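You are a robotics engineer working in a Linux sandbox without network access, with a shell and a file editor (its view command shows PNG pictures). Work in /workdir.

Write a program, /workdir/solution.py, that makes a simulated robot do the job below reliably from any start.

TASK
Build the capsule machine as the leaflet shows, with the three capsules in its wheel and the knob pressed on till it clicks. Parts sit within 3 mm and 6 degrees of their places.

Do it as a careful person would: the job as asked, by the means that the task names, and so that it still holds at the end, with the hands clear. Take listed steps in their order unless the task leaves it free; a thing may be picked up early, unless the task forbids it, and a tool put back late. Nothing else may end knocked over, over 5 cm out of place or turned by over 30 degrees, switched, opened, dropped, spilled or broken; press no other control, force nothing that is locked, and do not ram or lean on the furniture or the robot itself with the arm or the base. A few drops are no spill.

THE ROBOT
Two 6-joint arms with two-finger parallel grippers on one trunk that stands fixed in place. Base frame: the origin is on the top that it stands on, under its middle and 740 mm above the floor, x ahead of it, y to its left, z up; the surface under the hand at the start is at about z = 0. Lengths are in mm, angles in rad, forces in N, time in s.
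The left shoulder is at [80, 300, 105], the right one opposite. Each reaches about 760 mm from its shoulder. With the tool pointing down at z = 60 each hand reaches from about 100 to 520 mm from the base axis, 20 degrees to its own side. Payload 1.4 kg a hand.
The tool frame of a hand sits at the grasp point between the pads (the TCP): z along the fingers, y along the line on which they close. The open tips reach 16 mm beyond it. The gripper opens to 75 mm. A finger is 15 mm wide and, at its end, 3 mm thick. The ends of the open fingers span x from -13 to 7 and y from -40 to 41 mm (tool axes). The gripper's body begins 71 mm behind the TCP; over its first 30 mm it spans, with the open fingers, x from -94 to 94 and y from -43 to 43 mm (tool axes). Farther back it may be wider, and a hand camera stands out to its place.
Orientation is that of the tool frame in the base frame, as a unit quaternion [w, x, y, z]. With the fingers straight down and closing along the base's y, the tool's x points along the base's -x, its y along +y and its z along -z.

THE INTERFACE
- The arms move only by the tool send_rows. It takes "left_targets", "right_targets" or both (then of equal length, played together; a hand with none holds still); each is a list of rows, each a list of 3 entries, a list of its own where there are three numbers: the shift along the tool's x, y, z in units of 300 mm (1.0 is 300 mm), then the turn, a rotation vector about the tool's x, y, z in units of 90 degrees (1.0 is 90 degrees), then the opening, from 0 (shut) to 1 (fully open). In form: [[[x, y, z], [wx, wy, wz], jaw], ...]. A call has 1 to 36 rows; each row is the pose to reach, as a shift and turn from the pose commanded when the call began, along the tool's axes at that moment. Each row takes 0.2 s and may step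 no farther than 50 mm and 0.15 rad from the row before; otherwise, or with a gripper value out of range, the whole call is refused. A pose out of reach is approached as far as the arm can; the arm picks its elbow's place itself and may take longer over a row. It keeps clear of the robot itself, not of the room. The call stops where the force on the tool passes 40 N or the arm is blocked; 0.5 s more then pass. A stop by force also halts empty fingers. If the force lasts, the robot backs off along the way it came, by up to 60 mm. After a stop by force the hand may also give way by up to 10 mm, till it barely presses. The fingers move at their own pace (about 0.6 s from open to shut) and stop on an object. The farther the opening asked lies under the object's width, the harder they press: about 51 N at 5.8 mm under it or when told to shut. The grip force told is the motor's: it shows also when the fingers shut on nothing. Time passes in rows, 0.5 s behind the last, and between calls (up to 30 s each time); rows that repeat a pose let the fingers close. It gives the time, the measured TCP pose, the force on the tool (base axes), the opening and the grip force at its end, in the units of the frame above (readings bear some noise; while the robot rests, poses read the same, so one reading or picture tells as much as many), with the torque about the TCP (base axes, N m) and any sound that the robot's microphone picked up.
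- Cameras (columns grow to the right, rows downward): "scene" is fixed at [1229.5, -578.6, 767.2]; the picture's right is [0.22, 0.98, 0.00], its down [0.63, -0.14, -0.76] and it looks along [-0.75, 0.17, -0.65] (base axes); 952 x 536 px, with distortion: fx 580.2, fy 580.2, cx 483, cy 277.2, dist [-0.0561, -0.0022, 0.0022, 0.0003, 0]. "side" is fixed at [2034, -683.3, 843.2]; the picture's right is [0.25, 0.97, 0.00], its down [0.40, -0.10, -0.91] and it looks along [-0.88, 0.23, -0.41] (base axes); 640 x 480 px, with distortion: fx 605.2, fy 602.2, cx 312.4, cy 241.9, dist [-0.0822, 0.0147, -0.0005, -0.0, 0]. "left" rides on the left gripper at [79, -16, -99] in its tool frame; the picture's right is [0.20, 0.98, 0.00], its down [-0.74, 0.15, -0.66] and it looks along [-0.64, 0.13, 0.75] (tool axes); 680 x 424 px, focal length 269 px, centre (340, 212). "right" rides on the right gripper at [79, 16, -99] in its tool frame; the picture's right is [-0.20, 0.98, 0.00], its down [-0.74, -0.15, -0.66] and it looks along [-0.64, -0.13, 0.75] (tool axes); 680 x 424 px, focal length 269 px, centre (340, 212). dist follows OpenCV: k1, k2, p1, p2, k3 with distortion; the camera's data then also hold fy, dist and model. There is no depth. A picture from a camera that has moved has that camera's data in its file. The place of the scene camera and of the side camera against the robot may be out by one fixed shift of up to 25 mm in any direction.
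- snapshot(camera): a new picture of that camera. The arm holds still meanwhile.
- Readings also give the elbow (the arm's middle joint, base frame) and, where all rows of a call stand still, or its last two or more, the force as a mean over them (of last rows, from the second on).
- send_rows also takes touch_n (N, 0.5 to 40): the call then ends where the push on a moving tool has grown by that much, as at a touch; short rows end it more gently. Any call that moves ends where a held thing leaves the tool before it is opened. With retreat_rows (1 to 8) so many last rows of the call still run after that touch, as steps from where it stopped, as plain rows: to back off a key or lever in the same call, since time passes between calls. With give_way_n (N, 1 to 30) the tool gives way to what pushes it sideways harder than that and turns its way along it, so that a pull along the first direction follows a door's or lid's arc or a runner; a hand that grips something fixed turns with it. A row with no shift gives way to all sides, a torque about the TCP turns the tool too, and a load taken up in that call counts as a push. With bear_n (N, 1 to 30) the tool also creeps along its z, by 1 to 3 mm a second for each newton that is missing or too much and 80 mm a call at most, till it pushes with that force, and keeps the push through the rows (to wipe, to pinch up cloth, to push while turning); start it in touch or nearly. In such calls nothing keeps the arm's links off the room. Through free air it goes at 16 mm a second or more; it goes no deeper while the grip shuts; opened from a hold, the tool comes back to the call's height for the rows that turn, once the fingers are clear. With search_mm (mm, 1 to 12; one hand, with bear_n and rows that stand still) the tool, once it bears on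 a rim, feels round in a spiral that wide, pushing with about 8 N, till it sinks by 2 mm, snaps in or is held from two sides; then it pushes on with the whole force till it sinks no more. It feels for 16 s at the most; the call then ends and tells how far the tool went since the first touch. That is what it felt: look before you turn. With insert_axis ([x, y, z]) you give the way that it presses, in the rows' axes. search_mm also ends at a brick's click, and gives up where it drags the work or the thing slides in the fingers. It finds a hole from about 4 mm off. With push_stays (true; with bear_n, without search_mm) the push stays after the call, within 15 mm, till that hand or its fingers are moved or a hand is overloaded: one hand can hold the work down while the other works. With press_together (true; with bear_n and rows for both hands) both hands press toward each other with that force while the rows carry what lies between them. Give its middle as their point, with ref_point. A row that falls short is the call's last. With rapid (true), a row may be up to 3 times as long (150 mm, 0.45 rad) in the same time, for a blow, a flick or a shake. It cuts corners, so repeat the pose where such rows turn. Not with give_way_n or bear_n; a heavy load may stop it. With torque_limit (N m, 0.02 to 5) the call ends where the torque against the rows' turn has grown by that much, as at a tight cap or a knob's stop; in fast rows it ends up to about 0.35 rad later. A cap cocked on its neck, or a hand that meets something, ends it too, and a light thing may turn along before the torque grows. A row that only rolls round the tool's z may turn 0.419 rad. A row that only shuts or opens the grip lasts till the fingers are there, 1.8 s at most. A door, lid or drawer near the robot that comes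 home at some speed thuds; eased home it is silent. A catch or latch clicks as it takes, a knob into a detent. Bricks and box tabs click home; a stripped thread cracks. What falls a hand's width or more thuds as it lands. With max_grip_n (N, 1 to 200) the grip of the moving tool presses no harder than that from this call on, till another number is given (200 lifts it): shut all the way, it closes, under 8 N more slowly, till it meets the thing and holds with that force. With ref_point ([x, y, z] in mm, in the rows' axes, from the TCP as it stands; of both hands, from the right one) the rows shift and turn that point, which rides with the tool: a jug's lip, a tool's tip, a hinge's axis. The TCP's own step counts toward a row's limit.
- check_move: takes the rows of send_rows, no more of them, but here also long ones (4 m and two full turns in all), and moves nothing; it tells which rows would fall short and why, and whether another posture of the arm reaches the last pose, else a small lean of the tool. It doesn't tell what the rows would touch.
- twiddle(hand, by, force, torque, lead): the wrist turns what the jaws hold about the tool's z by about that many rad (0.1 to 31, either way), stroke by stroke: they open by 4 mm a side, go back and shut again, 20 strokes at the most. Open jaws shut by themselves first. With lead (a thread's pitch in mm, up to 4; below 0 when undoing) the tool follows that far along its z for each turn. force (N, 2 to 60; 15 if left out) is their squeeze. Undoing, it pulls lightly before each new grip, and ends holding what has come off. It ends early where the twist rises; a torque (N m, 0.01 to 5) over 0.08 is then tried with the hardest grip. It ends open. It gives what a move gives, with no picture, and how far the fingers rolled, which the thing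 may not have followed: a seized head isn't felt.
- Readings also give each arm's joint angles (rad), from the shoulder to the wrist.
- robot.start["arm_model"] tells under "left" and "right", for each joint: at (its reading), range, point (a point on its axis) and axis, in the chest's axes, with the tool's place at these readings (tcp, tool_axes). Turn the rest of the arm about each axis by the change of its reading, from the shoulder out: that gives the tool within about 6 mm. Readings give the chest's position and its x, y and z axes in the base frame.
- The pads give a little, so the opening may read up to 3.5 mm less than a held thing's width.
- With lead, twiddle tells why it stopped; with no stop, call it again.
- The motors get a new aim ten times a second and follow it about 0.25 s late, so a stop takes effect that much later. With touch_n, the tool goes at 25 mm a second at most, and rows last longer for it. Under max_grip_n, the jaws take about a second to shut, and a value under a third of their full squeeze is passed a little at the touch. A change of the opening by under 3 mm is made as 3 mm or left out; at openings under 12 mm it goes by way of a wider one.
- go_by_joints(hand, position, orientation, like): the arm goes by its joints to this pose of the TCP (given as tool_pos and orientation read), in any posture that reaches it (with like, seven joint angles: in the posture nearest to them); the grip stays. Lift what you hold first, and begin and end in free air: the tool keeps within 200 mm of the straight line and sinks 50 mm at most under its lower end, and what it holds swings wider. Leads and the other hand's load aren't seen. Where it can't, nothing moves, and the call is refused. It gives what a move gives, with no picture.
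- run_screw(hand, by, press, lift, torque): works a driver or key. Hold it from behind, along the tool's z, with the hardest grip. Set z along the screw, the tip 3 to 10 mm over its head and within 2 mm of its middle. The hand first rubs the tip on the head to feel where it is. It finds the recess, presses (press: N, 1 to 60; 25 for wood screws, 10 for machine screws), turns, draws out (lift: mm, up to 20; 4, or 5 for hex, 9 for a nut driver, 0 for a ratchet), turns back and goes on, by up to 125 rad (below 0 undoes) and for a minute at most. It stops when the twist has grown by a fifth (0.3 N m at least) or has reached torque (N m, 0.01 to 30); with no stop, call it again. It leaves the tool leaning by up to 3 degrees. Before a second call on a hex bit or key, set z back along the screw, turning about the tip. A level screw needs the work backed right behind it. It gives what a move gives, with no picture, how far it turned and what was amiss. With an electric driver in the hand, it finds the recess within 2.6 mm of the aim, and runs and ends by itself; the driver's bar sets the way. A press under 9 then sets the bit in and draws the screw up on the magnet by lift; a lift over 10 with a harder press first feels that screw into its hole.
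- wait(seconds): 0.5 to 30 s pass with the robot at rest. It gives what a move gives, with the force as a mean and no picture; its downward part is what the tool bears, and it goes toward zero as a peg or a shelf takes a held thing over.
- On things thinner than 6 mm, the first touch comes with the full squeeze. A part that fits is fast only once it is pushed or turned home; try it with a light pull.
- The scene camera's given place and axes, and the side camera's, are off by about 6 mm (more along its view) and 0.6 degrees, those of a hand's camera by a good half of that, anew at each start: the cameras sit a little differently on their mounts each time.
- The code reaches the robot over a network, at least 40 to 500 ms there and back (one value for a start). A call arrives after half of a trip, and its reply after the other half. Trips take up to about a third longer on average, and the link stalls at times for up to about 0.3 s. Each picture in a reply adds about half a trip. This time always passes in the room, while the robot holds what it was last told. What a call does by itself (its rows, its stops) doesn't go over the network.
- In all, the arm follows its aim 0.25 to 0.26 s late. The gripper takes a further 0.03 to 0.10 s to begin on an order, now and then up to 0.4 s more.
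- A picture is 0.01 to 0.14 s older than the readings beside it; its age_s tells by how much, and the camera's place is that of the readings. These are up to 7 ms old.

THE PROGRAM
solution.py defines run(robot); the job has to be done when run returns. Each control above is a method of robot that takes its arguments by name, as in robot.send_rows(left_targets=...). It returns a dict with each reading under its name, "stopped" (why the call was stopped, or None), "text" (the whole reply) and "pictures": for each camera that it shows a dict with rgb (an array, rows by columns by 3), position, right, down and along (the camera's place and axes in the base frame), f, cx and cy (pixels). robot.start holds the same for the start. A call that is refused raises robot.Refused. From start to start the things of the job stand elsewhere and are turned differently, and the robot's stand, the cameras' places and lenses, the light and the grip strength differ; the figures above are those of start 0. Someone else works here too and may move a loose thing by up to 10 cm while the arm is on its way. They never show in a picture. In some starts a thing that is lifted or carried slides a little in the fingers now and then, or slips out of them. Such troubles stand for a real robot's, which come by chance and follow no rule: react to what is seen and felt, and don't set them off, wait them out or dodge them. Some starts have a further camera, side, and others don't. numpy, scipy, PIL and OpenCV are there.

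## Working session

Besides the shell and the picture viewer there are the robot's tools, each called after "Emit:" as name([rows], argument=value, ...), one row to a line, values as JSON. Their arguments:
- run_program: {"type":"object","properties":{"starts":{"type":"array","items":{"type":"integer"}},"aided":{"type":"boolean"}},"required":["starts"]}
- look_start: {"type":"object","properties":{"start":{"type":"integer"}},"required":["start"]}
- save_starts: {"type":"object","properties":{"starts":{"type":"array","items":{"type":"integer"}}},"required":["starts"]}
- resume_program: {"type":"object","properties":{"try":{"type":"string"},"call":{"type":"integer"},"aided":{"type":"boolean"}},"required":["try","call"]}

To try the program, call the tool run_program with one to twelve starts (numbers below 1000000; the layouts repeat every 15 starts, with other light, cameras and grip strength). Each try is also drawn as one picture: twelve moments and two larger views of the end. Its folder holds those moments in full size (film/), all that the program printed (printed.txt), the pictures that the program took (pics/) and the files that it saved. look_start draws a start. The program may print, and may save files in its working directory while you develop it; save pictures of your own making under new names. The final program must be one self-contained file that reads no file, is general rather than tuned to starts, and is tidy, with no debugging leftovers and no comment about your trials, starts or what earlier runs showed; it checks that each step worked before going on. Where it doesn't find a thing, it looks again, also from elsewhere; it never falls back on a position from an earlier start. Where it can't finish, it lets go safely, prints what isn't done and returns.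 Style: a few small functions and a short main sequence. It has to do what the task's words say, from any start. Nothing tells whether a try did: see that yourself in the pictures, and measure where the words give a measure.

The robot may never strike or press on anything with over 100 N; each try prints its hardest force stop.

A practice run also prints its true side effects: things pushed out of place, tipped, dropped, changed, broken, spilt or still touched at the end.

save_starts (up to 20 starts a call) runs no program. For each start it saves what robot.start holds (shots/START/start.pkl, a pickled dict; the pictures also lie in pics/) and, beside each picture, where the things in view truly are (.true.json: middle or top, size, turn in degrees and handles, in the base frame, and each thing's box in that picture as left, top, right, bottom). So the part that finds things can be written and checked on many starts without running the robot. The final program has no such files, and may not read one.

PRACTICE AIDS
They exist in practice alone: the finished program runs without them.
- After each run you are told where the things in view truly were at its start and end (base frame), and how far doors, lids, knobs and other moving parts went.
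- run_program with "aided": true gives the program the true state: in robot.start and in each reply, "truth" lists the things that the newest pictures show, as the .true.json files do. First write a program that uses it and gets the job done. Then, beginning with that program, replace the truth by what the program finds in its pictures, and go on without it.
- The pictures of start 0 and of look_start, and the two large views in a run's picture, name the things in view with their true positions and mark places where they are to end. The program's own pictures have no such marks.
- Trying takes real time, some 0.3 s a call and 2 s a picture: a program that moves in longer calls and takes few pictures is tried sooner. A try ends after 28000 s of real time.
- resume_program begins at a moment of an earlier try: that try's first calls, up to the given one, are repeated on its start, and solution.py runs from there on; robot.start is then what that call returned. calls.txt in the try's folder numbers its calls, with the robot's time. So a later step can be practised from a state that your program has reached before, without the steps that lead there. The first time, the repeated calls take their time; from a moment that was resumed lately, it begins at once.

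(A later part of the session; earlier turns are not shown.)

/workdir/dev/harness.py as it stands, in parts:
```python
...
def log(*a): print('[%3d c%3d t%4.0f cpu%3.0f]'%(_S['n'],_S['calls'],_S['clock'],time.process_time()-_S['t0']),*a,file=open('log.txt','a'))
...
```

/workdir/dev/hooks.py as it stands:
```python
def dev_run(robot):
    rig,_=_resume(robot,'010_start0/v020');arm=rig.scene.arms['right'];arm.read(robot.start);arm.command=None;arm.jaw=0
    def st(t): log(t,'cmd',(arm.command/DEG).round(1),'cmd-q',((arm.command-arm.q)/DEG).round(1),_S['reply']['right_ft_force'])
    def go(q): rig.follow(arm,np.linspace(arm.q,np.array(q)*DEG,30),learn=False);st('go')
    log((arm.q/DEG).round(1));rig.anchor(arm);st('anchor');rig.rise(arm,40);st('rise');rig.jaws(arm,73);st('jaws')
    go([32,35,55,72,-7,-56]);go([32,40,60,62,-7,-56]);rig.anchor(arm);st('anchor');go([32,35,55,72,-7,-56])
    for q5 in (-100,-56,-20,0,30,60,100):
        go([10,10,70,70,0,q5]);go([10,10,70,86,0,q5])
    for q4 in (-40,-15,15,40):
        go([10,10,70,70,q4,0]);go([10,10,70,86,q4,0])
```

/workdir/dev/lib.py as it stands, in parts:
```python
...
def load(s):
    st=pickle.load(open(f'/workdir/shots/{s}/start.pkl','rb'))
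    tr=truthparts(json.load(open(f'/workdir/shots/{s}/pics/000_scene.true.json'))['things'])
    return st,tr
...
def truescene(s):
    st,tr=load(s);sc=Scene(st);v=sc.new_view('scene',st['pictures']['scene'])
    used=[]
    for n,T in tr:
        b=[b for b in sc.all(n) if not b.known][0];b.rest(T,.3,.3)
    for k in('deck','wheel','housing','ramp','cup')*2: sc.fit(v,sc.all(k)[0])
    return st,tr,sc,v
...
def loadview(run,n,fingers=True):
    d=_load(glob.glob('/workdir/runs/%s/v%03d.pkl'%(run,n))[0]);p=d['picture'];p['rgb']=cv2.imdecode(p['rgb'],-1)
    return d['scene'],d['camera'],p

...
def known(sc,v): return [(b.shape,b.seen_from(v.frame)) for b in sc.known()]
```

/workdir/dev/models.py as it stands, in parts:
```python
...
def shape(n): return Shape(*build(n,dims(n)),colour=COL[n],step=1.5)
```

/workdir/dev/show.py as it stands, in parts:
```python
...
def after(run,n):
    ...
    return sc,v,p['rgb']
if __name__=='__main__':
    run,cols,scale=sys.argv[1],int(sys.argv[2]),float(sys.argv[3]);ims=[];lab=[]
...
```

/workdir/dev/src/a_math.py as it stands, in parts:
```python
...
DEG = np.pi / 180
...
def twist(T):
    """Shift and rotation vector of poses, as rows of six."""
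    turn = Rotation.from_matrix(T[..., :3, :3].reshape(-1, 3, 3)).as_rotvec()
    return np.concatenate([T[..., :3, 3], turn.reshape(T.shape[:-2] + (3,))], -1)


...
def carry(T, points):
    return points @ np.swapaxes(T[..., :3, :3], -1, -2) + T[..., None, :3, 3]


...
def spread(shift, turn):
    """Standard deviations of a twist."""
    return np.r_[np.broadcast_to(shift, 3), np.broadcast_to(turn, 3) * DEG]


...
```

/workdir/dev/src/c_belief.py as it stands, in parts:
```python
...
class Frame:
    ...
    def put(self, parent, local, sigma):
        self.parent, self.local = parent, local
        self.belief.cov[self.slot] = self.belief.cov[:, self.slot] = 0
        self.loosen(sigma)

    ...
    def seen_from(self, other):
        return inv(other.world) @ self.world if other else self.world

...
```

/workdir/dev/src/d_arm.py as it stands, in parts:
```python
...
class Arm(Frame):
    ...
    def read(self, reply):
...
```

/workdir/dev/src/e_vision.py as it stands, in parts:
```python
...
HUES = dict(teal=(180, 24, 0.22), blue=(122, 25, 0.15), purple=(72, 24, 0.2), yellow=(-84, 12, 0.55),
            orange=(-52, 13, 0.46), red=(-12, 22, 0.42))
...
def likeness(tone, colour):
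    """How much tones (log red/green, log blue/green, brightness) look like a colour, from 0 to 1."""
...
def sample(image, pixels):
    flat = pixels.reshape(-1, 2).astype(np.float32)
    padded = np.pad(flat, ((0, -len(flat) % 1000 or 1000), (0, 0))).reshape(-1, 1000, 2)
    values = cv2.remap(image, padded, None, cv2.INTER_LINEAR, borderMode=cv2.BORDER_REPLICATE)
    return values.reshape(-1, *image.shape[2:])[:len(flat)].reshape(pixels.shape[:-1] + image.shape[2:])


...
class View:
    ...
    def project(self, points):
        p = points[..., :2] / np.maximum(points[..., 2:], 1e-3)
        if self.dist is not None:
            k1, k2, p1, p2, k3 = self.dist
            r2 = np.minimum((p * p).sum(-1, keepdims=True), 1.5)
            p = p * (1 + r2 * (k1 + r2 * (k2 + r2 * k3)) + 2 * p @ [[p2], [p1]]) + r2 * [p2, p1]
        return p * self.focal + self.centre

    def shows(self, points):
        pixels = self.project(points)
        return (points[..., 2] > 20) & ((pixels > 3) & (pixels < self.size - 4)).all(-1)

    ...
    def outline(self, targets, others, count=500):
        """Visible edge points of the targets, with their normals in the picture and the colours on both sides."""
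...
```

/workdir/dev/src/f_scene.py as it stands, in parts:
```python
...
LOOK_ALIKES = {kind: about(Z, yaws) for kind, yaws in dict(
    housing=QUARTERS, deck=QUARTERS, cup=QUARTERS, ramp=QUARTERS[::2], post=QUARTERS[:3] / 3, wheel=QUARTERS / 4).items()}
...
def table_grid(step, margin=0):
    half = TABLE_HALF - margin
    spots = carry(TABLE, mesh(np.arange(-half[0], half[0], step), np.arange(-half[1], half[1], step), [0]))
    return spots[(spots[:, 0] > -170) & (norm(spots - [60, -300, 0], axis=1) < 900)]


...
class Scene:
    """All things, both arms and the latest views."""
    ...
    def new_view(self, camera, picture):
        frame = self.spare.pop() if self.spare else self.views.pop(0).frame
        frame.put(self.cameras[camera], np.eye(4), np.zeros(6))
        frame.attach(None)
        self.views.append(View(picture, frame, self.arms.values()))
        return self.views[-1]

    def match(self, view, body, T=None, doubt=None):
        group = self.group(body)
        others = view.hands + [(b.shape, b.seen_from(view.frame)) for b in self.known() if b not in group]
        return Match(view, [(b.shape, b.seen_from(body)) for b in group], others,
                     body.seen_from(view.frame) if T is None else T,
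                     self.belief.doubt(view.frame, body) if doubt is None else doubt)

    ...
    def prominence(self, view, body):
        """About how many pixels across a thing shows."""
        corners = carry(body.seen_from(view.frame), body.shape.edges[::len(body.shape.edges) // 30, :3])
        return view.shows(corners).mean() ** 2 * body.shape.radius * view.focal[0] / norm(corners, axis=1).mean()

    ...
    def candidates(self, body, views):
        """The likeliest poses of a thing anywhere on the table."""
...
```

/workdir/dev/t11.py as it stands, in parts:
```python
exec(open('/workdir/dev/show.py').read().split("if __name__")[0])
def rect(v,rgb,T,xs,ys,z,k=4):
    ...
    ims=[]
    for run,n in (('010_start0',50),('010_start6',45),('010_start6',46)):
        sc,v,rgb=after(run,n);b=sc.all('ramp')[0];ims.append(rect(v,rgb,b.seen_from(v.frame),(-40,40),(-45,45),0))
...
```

```bash
cd /workdir; cat runs/013*/log.txt | sed 's/ cpu *[0-9]*//; s/  */ /g' | grep -v "move r\|70\.9 6\|69\.1 6" | cut -c1-420
```

```text
[ 0 c 0 t 0] [ 33.2 43.8 54.6 72.2 -6.7 -55.8]
[ 0 c 1 t 231] anchor cmd [ 33.3 43.5 54.6 72. -6.6 -55.7] cmd-q [ 0.1 -0.3 -0.2 -0. 0. 0.1] [3.0, 2.0, 1.1]
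[ 0 c 2 t 235] rise cmd [ 33.5 48.1 39.3 84.1 -5.9 -56.2] cmd-q [ 0.3 1.4 -1.1 2.5 0.5 -0. ] [-4.7, -3.4, -2.6]
[ 0 c 3 t 236] jaws cmd [ 33.5 48.1 39.3 84.1 -5.9 -56.2] cmd-q [ 0.4 1. -0.2 2.5 0.5 0.1] [-5.3, -3.3, -2.7]
[ 0 c 4 t 239] go cmd [ 31.9 33.4 55.8 71.1 -7.7 -55.4] cmd-q [-0.3 -1.8 0.8 -0.7 -0.6 0.3] [4.0, 2.7, 1.9]
[ 0 c 5 t 241] go cmd [ 31.9 41.2 60.8 61.1 -6.3 -56.4] cmd-q [-0.3 1.6 -0.4 -0.7 0.6 -0.6] [0.0, -0.3, 1.2]
[ 0 c 6 t 242] anchor cmd [ 32.3 39.3 61.2 61.6 -6.8 -55.7] cmd-q [ 0. -0.1 0. -0.1 0.2 -0. ] [-3.6, -1.6, -1.5]
[ 0 c 7 t 244] go cmd [ 31.9 33.4 54.3 72.4 -7.7 -56.4] cmd-q [-0.2 -1.5 -0.5 0.9 -0.7 -0.6] [0.3, 0.6, -1.1]
[ 0 c 8 t 249] go cmd [ 9.9 8.8 70.8 69.1 0.7 -100.4] cmd-q [-0.4 -1.2 0.7 -0.7 0.6 -0.6] [3.6, 0.5, 2.9]
[ 0 c 9 t 251] go cmd [ 9.9 10.7 69.3 86.4 -0.7 -100.4] cmd-q [-0.1 0.8 -1.2 1.6 -0.4 -0.3] [-2.4, -0.3, -2.5]
[ 0 c 10 t 254] go cmd [ 9.9 10.7 69.3 69.1 0.7 -55.4] cmd-q [-0.1 0.7 -0.5 -0.7 0.6 0.6] [-1.2, -0.1, -1.3]
[ 0 c 11 t 256] go cmd [ 9.9 10.7 70.8 86.4 -0.7 -55.4] cmd-q [-0.2 0.6 0.9 1.4 -0.4 0.2] [-0.1, -0.1, 0.5]
[ 0 c 12 t 260] go cmd [ 9.9 10.7 70.8 69.1 0.7 -19.4] cmd-q [-0.1 0.5 0.5 -0.8 0.6 0.9] [0.4, 0.7, 0.6]
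[ 0 c 13 t 262] go cmd [ 9.9 8.8 69.3 86.4 -0.7 -19.4] cmd-q [-0.1 -0.9 -0.4 1.2 -0.4 0.5] [1.0, 0.0, -0.9]
[ 0 c 14 t 264] go cmd [ 9.9 10.7 70.8 69.1 0.7 0.6] cmd-q [-0.1 0.6 0.9 -1.1 0.6 0.6] [-0.7, 0.3, 0.5]
[ 0 c 15 t 266] go cmd [ 9.9 8.8 70.8 86.4 -0.7 0.6] cmd-q [-0.1 -1.3 1. 1.2 -0.4 0.4] [0.9, 0.3, -0.7]
[ 0 c 16 t 269] go cmd [ 9.9 8.8 70.8 69.1 0.7 30.6] cmd-q [-0.2 -1.2 0.6 -1.1 0.2 0.6] [1.6, -0.3, 1.4]
[ 0 c 17 t 271] go cmd [ 9.9 10.7 69.3 86.4 -0.7 29.6] cmd-q [-0.1 0.9 -0.8 1.4 -0.6 -0.6] [-3.1, 0.2, -3.4]
[ 0 c 18 t 274] go cmd [ 9.9 10.7 69.3 69.1 0.7 60.6] cmd-q [-0.1 0.8 -0.5 -0.1 0.4 0.6] [1.6, 0.3, 0.3]
[ 0 c 19 t 276] go cmd [ 9.9 10.7 70.8 86.4 -0.7 60.6] cmd-q [-0.2 0.8 0.1 1.8 -0.4 0.1] [-0.3, 0.2, 0.7]
[ 0 c 20 t 280] go cmd [ 9.9 10.7 69.3 69.1 0.7 100.6] cmd-q [-0.1 0.7 -0.8 -0.8 0.4 0.7] [-2.4, -1.0, -2.3]
[ 0 c 21 t 281] go cmd [ 9.9 10.7 69.3 86.4 -0.7 100.6] cmd-q [-0.1 0.6 -0.8 1.6 -0.4 0.3] [-2.8, 0.0, -2.4]
[ 0 c 23 t 288] go cmd [ 9.9 10.7 69.3 69.1 -40.7 -0.4] cmd-q [-0.1 0.7 -0.5 -0.7 -1. -0.6] [-2.6, -0.4, -1.4]
[ 0 c 24 t 290] go cmd [ 9.9 10.7 70.8 86.4 -40.7 -0.4] cmd-q [-0.1 0.6 0.5 2.3 -0.6 -0.5] [0.3, 0.5, 1.6]
[ 0 c 25 t 293] go cmd [ 9.9 10.7 69.3 69.1 -14.3 -0.4] cmd-q [-0.1 0.4 -0.4 -0.5 0.6 -0. ] [-0.5, -0.5, 0.1]
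[ 0 c 26 t 295] go cmd [ 9.9 8.8 70.8 86.4 -15.7 0.6] cmd-q [-0.2 -0.9 0.1 1.6 -0.5 0.5] [1.7, 0.9, 1.9]
[ 0 c 27 t 298] go cmd [ 9.9 10.7 69.3 69.1 15.7 -0.4] cmd-q [-0.1 0.8 -0.5 -0.5 0.8 -0.4] [-1.3, -0.6, -0.4]
[ 0 c 28 t 300] go cmd [ 9.9 10.7 70.8 86.4 15.7 -0.4] cmd-q [-0.3 0.8 -0.1 1.6 0.7 -0.6] [-0.7, -0.2, 1.4]
[ 0 c 29 t 303] go cmd [ 9.9 10.7 69.3 69.1 40.7 -0.4] cmd-q [-0.1 0.6 -0.5 -0.5 1.3 -0.4] [0.1, 0.1, -0.7]
[ 0 c 30 t 305] go cmd [ 9.9 8.8 70.8 86.4 40.7 -0.4] cmd-q [-0.1 -0.9 0.3 1.8 1.3 -0.1] [1.9, 1.6, 1.2]
[ 0 c 30 t 305] END rss 92
```

```bash
cd /workdir; cat > dev/t14.py <<'E'
exec(open('/workdir/dev/show.py').read().split("if __name__")[0])
for run,ns in (('010_start0',(17,20,27,28,29,32,33,39,40,47,51,57,58,59,60)),('010_start6',(21,22,24,25,49,50,51,52,65,66))):
  for n in ns:
    sc,cam,p=loadview(run,n);H=[a.held for a in sc.arms.values() if a.held]
    sc,v,rgb=after(run,n);H=[a.held for a in sc.arms.values() if a.held]
    raw=np.log(cv2.GaussianBlur(rgb.astype(np.float32),(0,0),.8)+8);top=carry(inv(v.frame.world),table_grid(12));px=v.project(top[v.shows(top)])
    lvl=np.r_[(raw[...,0]-raw[...,1]-v.tone[...,0]).mean(),(raw[...,2]-raw[...,1]-v.tone[...,1]).mean(),np.median((np.exp(raw.mean(2))-8)/v.tone[...,2])]
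    s='%s %d %s lvl %s'%(run[-1],n,cam[0],lvl.round(2))
    for b in H+[sc.housing]:
        pts,nr,col=v.outline([(b.shape,b.seen_from(v.frame))],[(x.shape,x.seen_from(v.frame)) for x in sc.known() if x is not b]+v.hands)
        t=np.vstack([sample(v.tone,v.project(pts)+k*2.5*nr)[col[:,i]==b.shape.colour] for i,k in((0,-1),(1,1))])
        if len(t)>9:
            h=np.arctan2(t[:,1],t[:,0])/DEG;h=(h-HUES[b.shape.colour][0]+180)%360-180
            s+=' | %s dh %s str %s like %.2f'%(b.kind[:4],np.quantile(h,[.15,.5,.85]).round(),np.quantile(np.hypot(t[:,0],t[:,1]),[.15,.5]).round(2),likeness(t,b.shape.colour).mean())
    print(s)
st,tr=load(0);sc=Scene(st);v=sc.new_view('scene',st['pictures']['scene']);b=sc.housing
for T in sc.candidates(b,[v]):
    sigma=spread([8,8,1.5],[.4,.4,8]);b.put(None,T,sigma);print(twist(T),sc.prominence(v,b),[(m.count,round(m.quality,2),round(m.score,2)) for m in [sc.match(v,b,t,np.diag(sigma**2)) for t in inv(v.frame.world)@T@LOOK_ALIKES['housing']]]);break
E
python dev/t14.py
```

```text
0 17 r lvl [ -0.01   0.02 131.35]
0 20 r lvl [ -0.01   0.03 132.98]
0 27 r lvl [ -0.01   0.02 146.57] | cup dh [3. 4. 7.] str [0.7  0.97] like 0.89
0 28 r lvl [ -0.03   0.05 156.71] | cup dh [-15.   2.   8.] str [0.55 0.76] like 0.63 | hous dh [ 3.  5. 13.] str [0.38 0.71] like 0.90
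0 29 l lvl [ -0.02   0.07 139.08] | cup dh [3. 5. 8.] str [0.54 0.86] like 0.82 | hous dh [ 3.  7. 17.] str [0.39 0.6 ] like 0.87
0 32 r lvl [ -0.03   0.06 132.27] | cup dh [-15.   3.  13.] str [0.34 0.69] like 0.58 | hous dh [ 3.  5. 10.] str [0.48 0.67] like 0.95
0 33 l lvl [ -0.02   0.07 134.05] | cup dh [ 1.  5. 10.] str [0.37 0.82] like 0.72 | hous dh [ 3.  7. 16.] str [0.41 0.58] like 0.90
0 39 r lvl [ -0.04   0.06 134.98] | cup dh [-9.  4.  8.] str [0.54 0.8 ] like 0.73 | hous dh [ 3.  5. 14.] str [0.42 0.68] like 0.88
0 40 l lvl [ -0.01   0.07 112.94] | cup dh [2. 4. 7.] str [0.64 0.79] like 0.90 | hous dh [ 5. 14. 48.] str [0.19 0.44] like 0.64
0 47 r lvl [ -0.04   0.09 125.75] | hous dh [ 17.  60. 114.] str [0.18 0.29] like 0.23
0 51 r lvl [ -0.03   0.07 166.4 ] | ramp dh [-12.  -9.   3.] str [0.63 0.73] like 0.81 | hous dh [ 6.  8. 15.] str [0.33 0.52] like 0.89
0 57 r lvl [ -0.04   0.08 153.68] | ramp dh [-18. -11.   1.] str [0.58 0.7 ] like 0.55 | hous dh [ 7. 10. 17.] str [0.3  0.46] like 0.92
0 58 l lvl [ -0.     0.02 139.83] | ramp dh [-14.  -5.  -0.] str [0.35 0.74] like 0.72 | hous dh [-1.  7. 23.] str [0.35 0.53] like 0.86
0 59 r lvl [-0.05  0.07 54.61] | ramp dh [-20. -13.   1.] str [0.56 0.67] like 0.44 | hous dh [ 6. 13. 22.] str [0.24 0.31] like 0.86
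0 60 l lvl [ -0.     0.02 147.94] | ramp dh [-41.  -8.   1.] str [0.29 0.71] like 0.57 | hous dh [-1.  8. 26.] str [0.33 0.51] like 0.82
6 21 l lvl [ -0.02   0.06 135.81] | cup dh [3. 5. 7.] str [0.78 0.93] like 0.91 | hous dh [ 5. 10. 26.] str [0.33 0.58] like 0.81
6 22 r lvl [ -0.05   0.06 120.51] | cup dh [-18.   3.   8.] str [0.54 0.74] like 0.61 | hous dh [ 2.  3. 10.] str [0.46 0.69] like 0.94
6 24 r lvl [ -0.05   0.06 128.69] | cup dh [-12.   4.   9.] str [0.51 0.74] like 0.67 | hous dh [2. 4. 9.] str [0.48 0.7 ] like 0.94
6 25 l lvl [-0.01  0.06 86.08] | cup dh [2. 4. 6.] str [0.75 0.87] like 0.95 | hous dh [ 4. 11. 21.] str [0.39 0.55] like 0.90
6 49 r lvl [ -0.05   0.06 152.95] | ramp dh [-18.  -7.   3.] str [0.55 0.66] like 0.62 | hous dh [3. 5. 9.] str [0.33 0.47] like 0.95
6 50 l lvl [-0.03  0.08 82.85] | ramp dh [-42.  -7.  -2.] str [0.35 0.82] like 0.69 | hous dh [ 7. 17. 33.] str [0.36 0.53] like 0.74
6 51 r lvl [ -0.05   0.06 151.47] | ramp dh [-15. -10.   3.] str [0.56 0.65] like 0.65 | hous dh [ 4.  7. 14.] str [0.27 0.36] like 0.92
6 52 l lvl [-0.02  0.07 97.75] | ramp dh [-64.  -8.  -2.] str [0.33 0.81] like 0.54 | hous dh [ 6. 17. 36.] str [0.34 0.52] like 0.75
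6 65 r lvl [ -0.03   0.03 156.55] | deck dh [-9. -3.  3.] str [0.13 0.23] like 0.72 | hous dh [-1.  1.  4.] str [0.5  0.59] like 0.91
6 66 l lvl [ -0.03   0.06 155.79] | deck dh [-26. -12.  -4.] str [0.05 0.1 ] like 0.20 | hous dh [ 6. 12. 35.] str [0.26 0.53] like 0.73
[ 310.26 -286.49    0.     -0.     -0.     -2.49] 68.6804771173023 [(320, np.float32(0.46), np.float64(0.45)), (328, np.float32(0.52), np.float64(0.48)), (344, np.float32(0.4), np.float64(0.4)), (347, np.float32(0.62), np.float64(0.59))]
```

```bash
cd /workdir && wc -l dev/src/* && cat dev/src/a_math.py dev/src/b_shapes.py dev/src/c_belief.py
```

```text
   94 dev/src/a_math.py
  171 dev/src/b_shapes.py
   95 dev/src/c_belief.py
  151 dev/src/d_arm.py
  237 dev/src/e_vision.py
  221 dev/src/f_scene.py
  222 dev/src/g_plan.py
   19 dev/src/h_design.py
  156 dev/src/i_motion.py
  171 dev/src/j_steps.py
   50 dev/src/k_run.py
 1587 total
"""Builds the capsule machine of the leaflet.

Every part has a shape model that is fitted to the edges in the pictures. One Kalman filter joins
these fits and learns the errors of the arms and cameras. The right arm does the work and the left
one holds its camera beside it. Lengths are in mm, angles in rad, forces in N.
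"""
import functools
import itertools
from collections import namedtuple

import cv2
import numpy as np
from numpy.linalg import inv, norm
from scipy.spatial import ConvexHull
from scipy.spatial.distance import cdist
from scipy.spatial.transform import Rotation

cv2.setNumThreads(1)
RANDOM = np.random.default_rng(0)
X, Y, Z = np.eye(3)
DEG = np.pi / 180
QUARTERS = np.arange(4) * np.pi / 2
CORNERS = [(-1, -1), (1, -1), (1, 1), (-1, 1)]


class Trouble(Exception):
    """A step did not go as planned."""


# ---------------------------------------------------------------- rigid motions

def pose(shift=(0, 0, 0), turn=(0, 0, 0)):
    """4 x 4 poses from shifts and rotation vectors, one or many."""
    shift, turn = np.asarray(shift, float), np.asarray(turn, float)
    T = np.zeros(np.broadcast_shapes(shift.shape, turn.shape)[:-1] + (4, 4))
    T[..., :3, :3] = Rotation.from_rotvec(turn.reshape(-1, 3)).as_matrix().reshape(turn.shape + (3,))
    T[..., :3, 3] = shift
    T[..., 3, 3] = 1
    return T


def about(axis, angle, shift=(0, 0, 0)):
    return pose(shift, np.multiply.outer(angle, axis))


def up(height):
    return pose(np.multiply.outer(height, Z))


def twist(T):
    """Shift and rotation vector of poses, as rows of six."""
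    turn = Rotation.from_matrix(T[..., :3, :3].reshape(-1, 3, 3)).as_rotvec()
    return np.concatenate([T[..., :3, 3], turn.reshape(T.shape[:-2] + (3,))], -1)


def untwist(v):
    return pose(v[..., :3], v[..., 3:])


def adjoint(T):
    A = np.zeros((6, 6))
    A[:3, :3] = A[3:, 3:] = T[:3, :3]
    A[:3, 3:] = np.cross(T[:3, 3], T[:3, :3].T).T
    return A


def carry(T, points):
    return points @ np.swapaxes(T[..., :3, :3], -1, -2) + T[..., None, :3, 3]


def unit(v):
    return v / np.maximum(norm(v, axis=-1, keepdims=True), 1e-9)


def spread(shift, turn):
    """Standard deviations of a twist."""
    return np.r_[np.broadcast_to(shift, 3), np.broadcast_to(turn, 3) * DEG]


def mesh(*axes):
    return np.stack(np.meshgrid(*axes, indexing='ij'), -1).reshape(-1, len(axes)).astype(float)


def evolve(cost, guesses, sigma, rounds, size, enough=-np.inf):
    """Random search for the lowest cost, from a few first guesses."""
    costs = cost(guesses)
    for scale in np.geomspace(1, 0.12, rounds):
        if costs.min() < enough:
            break
        best = np.argsort(costs)[:size // 8]
        steps = RANDOM.normal(size=(size,) + guesses.shape[1:]) * sigma * scale
        fresh = guesses[RANDOM.choice(best, size)] + steps * (RANDOM.random(steps.shape) < 0.6)
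        guesses, costs = np.concatenate([guesses[best], fresh]), np.r_[costs[best], cost(fresh)]
    return guesses[costs.argmin()]


# ---------------------------------------------------------------- shapes

def box(x0, x1, y0, y1, z0, z1):
    return mesh((x0, x1), (y0, y1), (z0, z1))


def lathe(profile, x=0, y=0, sides=24):
    angles = np.arange(sides) * 2 * np.pi / sides
    return np.array([[x + r * np.cos(a), y + r * np.sin(a), z] for r, z in profile for a in angles])


def square(profile, x=0, y=0):
    return np.array([[x + a * r, y + b * r, z] for r, z in profile for a, b in CORNERS], float)


def prism(x0, x1, outline):
    return np.array([[x, y, z] for x in (x0, x1) for y, z in outline], float)


class Solid:
    """A convex piece of one colour, less its convex cuts."""

    def __init__(self, colour, corners, *cuts):
        self.colour, self.corners = colour, corners
        self.hulls = [ConvexHull(points) for points in (corners, *cuts)]
        self.planes = [h.equations[np.unique(h.equations.round(4) + 0.0, axis=0, return_index=True)[1]]
                       for h in self.hulls]
        self.middle, self.half = (corners.min(0) + corners.max(0)) / 2, np.ptp(corners, axis=0) / 2
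        self.round = len(corners) > 30

    def edges(self):
        """Rows of point, direction, both face normals and length, along all edges."""
        for hull in self.hulls:
            normals = hull.equations[:, :3]
            for face, k in np.ndindex(len(normals), 3):
                other = hull.neighbors[face, k]
                if other > face and normals[face] @ normals[other] < 0.99995:
                    a, b = hull.points[np.delete(hull.simplices[face], k)]
                    n = max(1, int(norm(b - a) / 1.5))
                    rest = np.r_[unit(b - a), normals[face], normals[other], norm(b - a) / n]
                    yield np.c_[a + np.outer(np.arange(n) + 0.5, b - a) / n, np.tile(rest, (n, 1))]

    def cast(self, origin, rays):
        """Distance along each ray to the surface, and the normal there."""
        spans, rows = [], np.arange(len(rays))
        for planes in self.planes:
            slope = rays @ planes[:, :3].T + 1e-9
            t = -(planes[:, :3] @ origin + planes[:, 3]) / slope
            enter, leave = np.where(slope < 0, t, -1e9), np.where(slope < 0, 1e9, t)
            i, j = enter.argmax(1), leave.argmin(1)
            spans.append((enter[rows, i], leave[rows, j], planes[i, :3], planes[j, :3]))
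        near, far, normal, _ = spans[0]
        for enter, leave, _, inner in spans[1:]:
            cut = (enter <= near) & (near < leave)
            near[cut], normal[cut] = leave[cut], -inner[cut]
        return np.where((0 < near) & (near < far), near, np.inf), normal

    def filling(self):
        points = mesh(*[np.linspace(-h, h, 2 + int(h / 13)) for h in self.half])
        if self.round:
            points[:, :2] /= np.maximum(norm(points[:, :2], axis=1, keepdims=True) / self.half[0], 1)
        return points + self.middle

    def distance(self, points):
        d = np.abs(points - self.middle.astype(np.float32))
        height = d[:, 2] - self.half[2]
        if self.round:
            side = np.hypot(d[:, 0], d[:, 1]) - self.half[0]
        else:
            x, y = d[:, 0] - self.half[0], d[:, 1] - self.half[1]
            side = np.where((x > 0) & (y > 0), np.hypot(x, y), np.maximum(x, y))
        return np.where((side > 0) & (height > 0), np.hypot(side, height), np.maximum(side, height))


class Shape:
    def __init__(self, *solids, obstacle=None):
        self.solids = [Solid(*solid) for solid in solids]
        self.blocks = [Solid(None, corners) for corners in obstacle] if obstacle else self.solids
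        self.rims = [np.vstack(list(solid.edges())) for solid in self.solids]
        self.edges = np.vstack(self.rims)
        self.bounds = Solid(None, box(*np.ravel([[min(s.corners[:, k].min() for s in self.solids),
                                                  max(s.corners[:, k].max() for s in self.solids)]
                                                 for k in range(3)])))
        self.colour = self.solids[0].colour
        self.height = self.bounds.corners[:, 2].max()
        self.radius = norm(self.bounds.half)
        self.skin = np.vstack([block.filling() for block in self.blocks])


PEG, WALL_TOP, PEG_TOP, FLOOR_TOP, TRAY_TOP = 68, 69.5, 108, 7, 4
DECK_TOP = WALL_TOP + 6
POST_TOP = DECK_TOP + 84
SLOTS = (-75, -25, 25, 75)


def housing_shape():
    walls = [box(s * 79, s * 63.5, -79, 79, 0, WALL_TOP) for s in (-1, 1)]
    walls += [box(s * 79, s * 26.4, -79, -71.3, 0, WALL_TOP) for s in (-1, 1)]
    walls += [box(-79, 79, 71.1, 79, 0, WALL_TOP), box(-79, 79, -79, 79, 0, FLOOR_TOP)]
    pegs = [square([(4, WALL_TOP), (4, 102.4), (1.5, PEG_TOP)], a * PEG, b * PEG) for a, b in CORNERS]
    tray = ('teal', box(-34, 34, -139, -79, 0, 10.3), box(-28, 28, -133, -81.3, TRAY_TOP, 10.31))
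    return Shape(*[('teal', w) for w in walls], tray, *[(None, p) for p in pegs])


def plate_holes(outline, thickness):
    return [outline([(4.7, -1), (4.7, thickness + 0.01)], a * PEG, b * PEG) for a, b in CORNERS]


def post_shape():
    corner = np.array([[x, y, z] for gap, z in ((2.4, 0), (2.4, 81.3), (3.6, 84))
                       for x in (gap, 11) for y in (gap, 11)])
    pin = lathe([(3.5, 84), (3.5, 91.4), (1.9, 94)], sides=16)
    grooves = [('shade', carry(about(Z, a), box(-10.9, 10.9, -2.3, 2.3, 0, 81))) for a in QUARTERS[:2]]
    return Shape(('ivory', square([(6.3, 0), (6.3, 84)])), *[('ivory', carry(about(Z, a), corner)) for a in QUARTERS],
                 ('ivory', pin), *grooves, obstacle=[square([(11, 0), (11, 84)]), pin])


def wheel_shape():
    rim = (lathe([(55.3, 0), (55.3, 21)], sides=40), lathe([(52, -1), (52, 21.01)], sides=40))
    spokes = [carry(about(Z, a + np.pi / 4), box(-53, 53, -1.7, 1.7, 0, 21)) for a in QUARTERS[:2]]
    hub, shaft = lathe([(16, 0), (16, 25)]), lathe([(7.9, 25), (7.9, 115), (5.7, 118)])
    return Shape(('purple', *rim), *[('purple', s) for s in (*spokes, hub, shaft)],
                 obstacle=[rim[0], hub, shaft])


def ramp_shape():
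    sides = [prism(s * 22, s * 19.2, [(-34, 0), (-34, 25.4), (34, 39.5), (34, 0)]) for s in (-1, 1)]
    floor = [prism(-22, 22, [(y, 0), (y, z), (-13, 15.5), (-13, 0)]) for y, z in ((-34, 7.4), (34, 23.3))]
    return Shape(*[('orange', s) for s in sides + floor])


def cup_shape():
    walls = [box(s * 27, s * 24.2, -24, 24, 0, 28) for s in (-1, 1)]
    walls += [box(-27, 27, -24, -21.2, 0, 28), box(-27, 27, 21.2, 24, 0, 9), box(-27, 27, -24, 24, 0, 2.5)]
    return Shape(*[('yellow', w) for w in walls])


def ball(first, last):
    return lathe([(16 * np.sin(a), 14.5 - 16 * np.cos(a)) for a in np.linspace(first, last, 7)])


def finger_shape(side):
    levels = [(6.5, -5.2, 14.5, 3.1), (9.8, -24.4, -12.4, 4.9), (14.1, -52.1, -58.2, 19.7), (14, -94, -68, 19.7)]
    return Shape(*[('dark', np.array([[x, side * y, z] for x0, x1, z, t in levels[i:i + 2]
                                      for x in (x0, x1) for y in (0, t)])) for i in range(3)])


def leaflet_shape():
    face = prism(-210, 210, [(0, 0), (150, 261), (151, 260.5), (1, 0)])
    steps = [box(-214, 214, 152 * k, 300 - 135 * k, 0, 264 * k + 22) for k in np.arange(12) / 12]
    return Shape(('snow', face), obstacle=steps)


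SHAPES = dict(
    housing=housing_shape(), cup=cup_shape(), ramp=ramp_shape(), wheel=wheel_shape(), post=post_shape(),
    deck=Shape(('blue', box(-79, 79, -79, 79, 0, 6), box(-18.8, 18.8, -52.4, -15.5, -1, 6.01), *plate_holes(square, 6)),
               ('blue', lathe([(11.7, 6), (11.7, 25.5), (11, 28)]))),
    lid=Shape(('yellow', box(-79, 79, -79, 79, 0, 7), lathe([(8.9, -1), (8.9, 7.01)]), *plate_holes(lathe, 7)),
              ('yellow', lathe([(15.8, 7), (15.8, 17)]), lathe([(8.9, 6), (8.9, 17.01)]))),
    knob=Shape(('red', lathe([(19.2, 0), (19.2, 20)]))),
    capsule=Shape(('white', ball(np.pi / 2, 3)), (None, ball(0.43, np.pi / 2))),
    pane=Shape(('glass', box(-61, 61, -1.5, 1.5, 0, 83))),
    rack=Shape(('board', box(-75, 75, -92, 92, 0, 18), *[box(-62.5, 62.5, y - 2.5, y + 2.5, 10, 18.01) for y in SLOTS])),
    leaflet=leaflet_shape(),
    mast=Shape((None, lathe([(50, 0), (50, 40)])), (None, lathe([(45, 40), (28, 70), (24, 100)])),
               (None, lathe([(18, 100), (18, 900)]))),
    foot=Shape((None, box(-37, 37, -102, 102, -105, -83)), (None, lathe([(45, -105), (45, -15)]))),
    palm=Shape(('dark', box(-94, 14, -58, 58, -100, -67))))
FINGERS = [finger_shape(1), finger_shape(-1)]


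# ---------------------------------------------------------------- what is known, and how well

class Belief:
    """The joint covariance of the errors of all frames."""

    def __init__(self):
        self.cov, self.frames = np.zeros((0, 0)), []

    def enrol(self, frame, size):
        n = len(self.cov)
        self.cov = np.pad(self.cov, (0, size))
        self.frames.append(frame)
        return slice(n, n + size)

    def doubt(self, a, b):
        """Covariance of the pose of b as seen from a, in the axes of b."""
        H = b.jacobian_from(a)
        return H @ self.cov @ H.T

    def observe(self, a, b, seen, information, pull):
        """Take in that b lies at `seen` from a; `pull` is the gradient that is left at that pose."""
        soften = inv(np.eye(6) + information @ np.diag(spread(0.25, 0.15) ** 2))
        information, pull, moved = soften @ information, soften @ pull, np.zeros(len(self.cov))
        for _ in range(2):
            H = b.jacobian_from(a)
            gain = self.cov @ H.T @ inv(np.eye(6) + information @ H @ self.cov @ H.T)
            step = gain @ (information @ (twist(inv(b.seen_from(a)) @ seen) + H @ moved) + pull) - moved
            for frame in self.frames:
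                frame.correct(step[frame.slot])
            moved += step
        self.cov -= gain @ information @ (H @ self.cov)
        self.cov = (self.cov + self.cov.T) / 2


class Frame:
    """An uncertain pose, relative to a parent frame or to the table."""

    def __init__(self, belief, parent=None, local=np.eye(4), sigma=np.zeros(6)):
        self.belief, self.slot = belief, belief.enrol(self, len(sigma))
        self.put(parent, local, sigma)

    def put(self, parent, local, sigma):
        self.parent, self.local = parent, local
        self.belief.cov[self.slot] = self.belief.cov[:, self.slot] = 0
        self.loosen(sigma)

    def loosen(self, sigma):
        self.belief.cov[self.slot, self.slot] += np.diag(sigma ** 2)

    def attach(self, parent):
        """Change the parent, keeping the pose and all that is known about it."""
        H, cov = self.jacobian_from(parent), self.belief.cov
        self.parent, self.local = parent, self.seen_from(parent)
        cov[self.slot] = H @ cov
        cov[:, self.slot] = cov @ H.T

    def correct(self, step):
        self.local = self.local @ untwist(step)

    @property
    def world(self):
        return self.parent.world @ self.local if self.parent else self.local

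    def seen_from(self, other):
        return inv(other.world) @ self.world if other else self.world

    def basis(self):
        return np.eye(6)

    def jacobian_from(self, other):
        J = np.zeros((6, len(self.belief.cov)))
        if self.parent:
            J = adjoint(inv(self.local)) @ self.parent.jacobian_from(None)
        J[:, self.slot] += self.basis()
        return J - adjoint(other.seen_from(self)) @ other.jacobian_from(None) if other else J


class Body(Frame):
    def __init__(self, belief, kind, shape=None):
        super().__init__(belief)
        self.kind, self.shape = kind, shape or SHAPES[kind]
        self.found, self.seat = False, None
        self.free = np.array([1] * 3 + [kind != 'capsule'] * 2 + [kind not in ('capsule', 'knob')])

    @property
    def known(self):
        return self.found and getattr(self.parent, 'known', True)

    def rest(self, T, shift, turn):
        """Take the body to stand on the table near T."""
        upright = about(Z, np.arctan2(T[1, 0], T[0, 0]), T[:3, 3] * [1, 1, 0])
        self.put(None, upright, self.free * spread([shift, shift, 0], [0, 0, turn]))
        self.found = True
```

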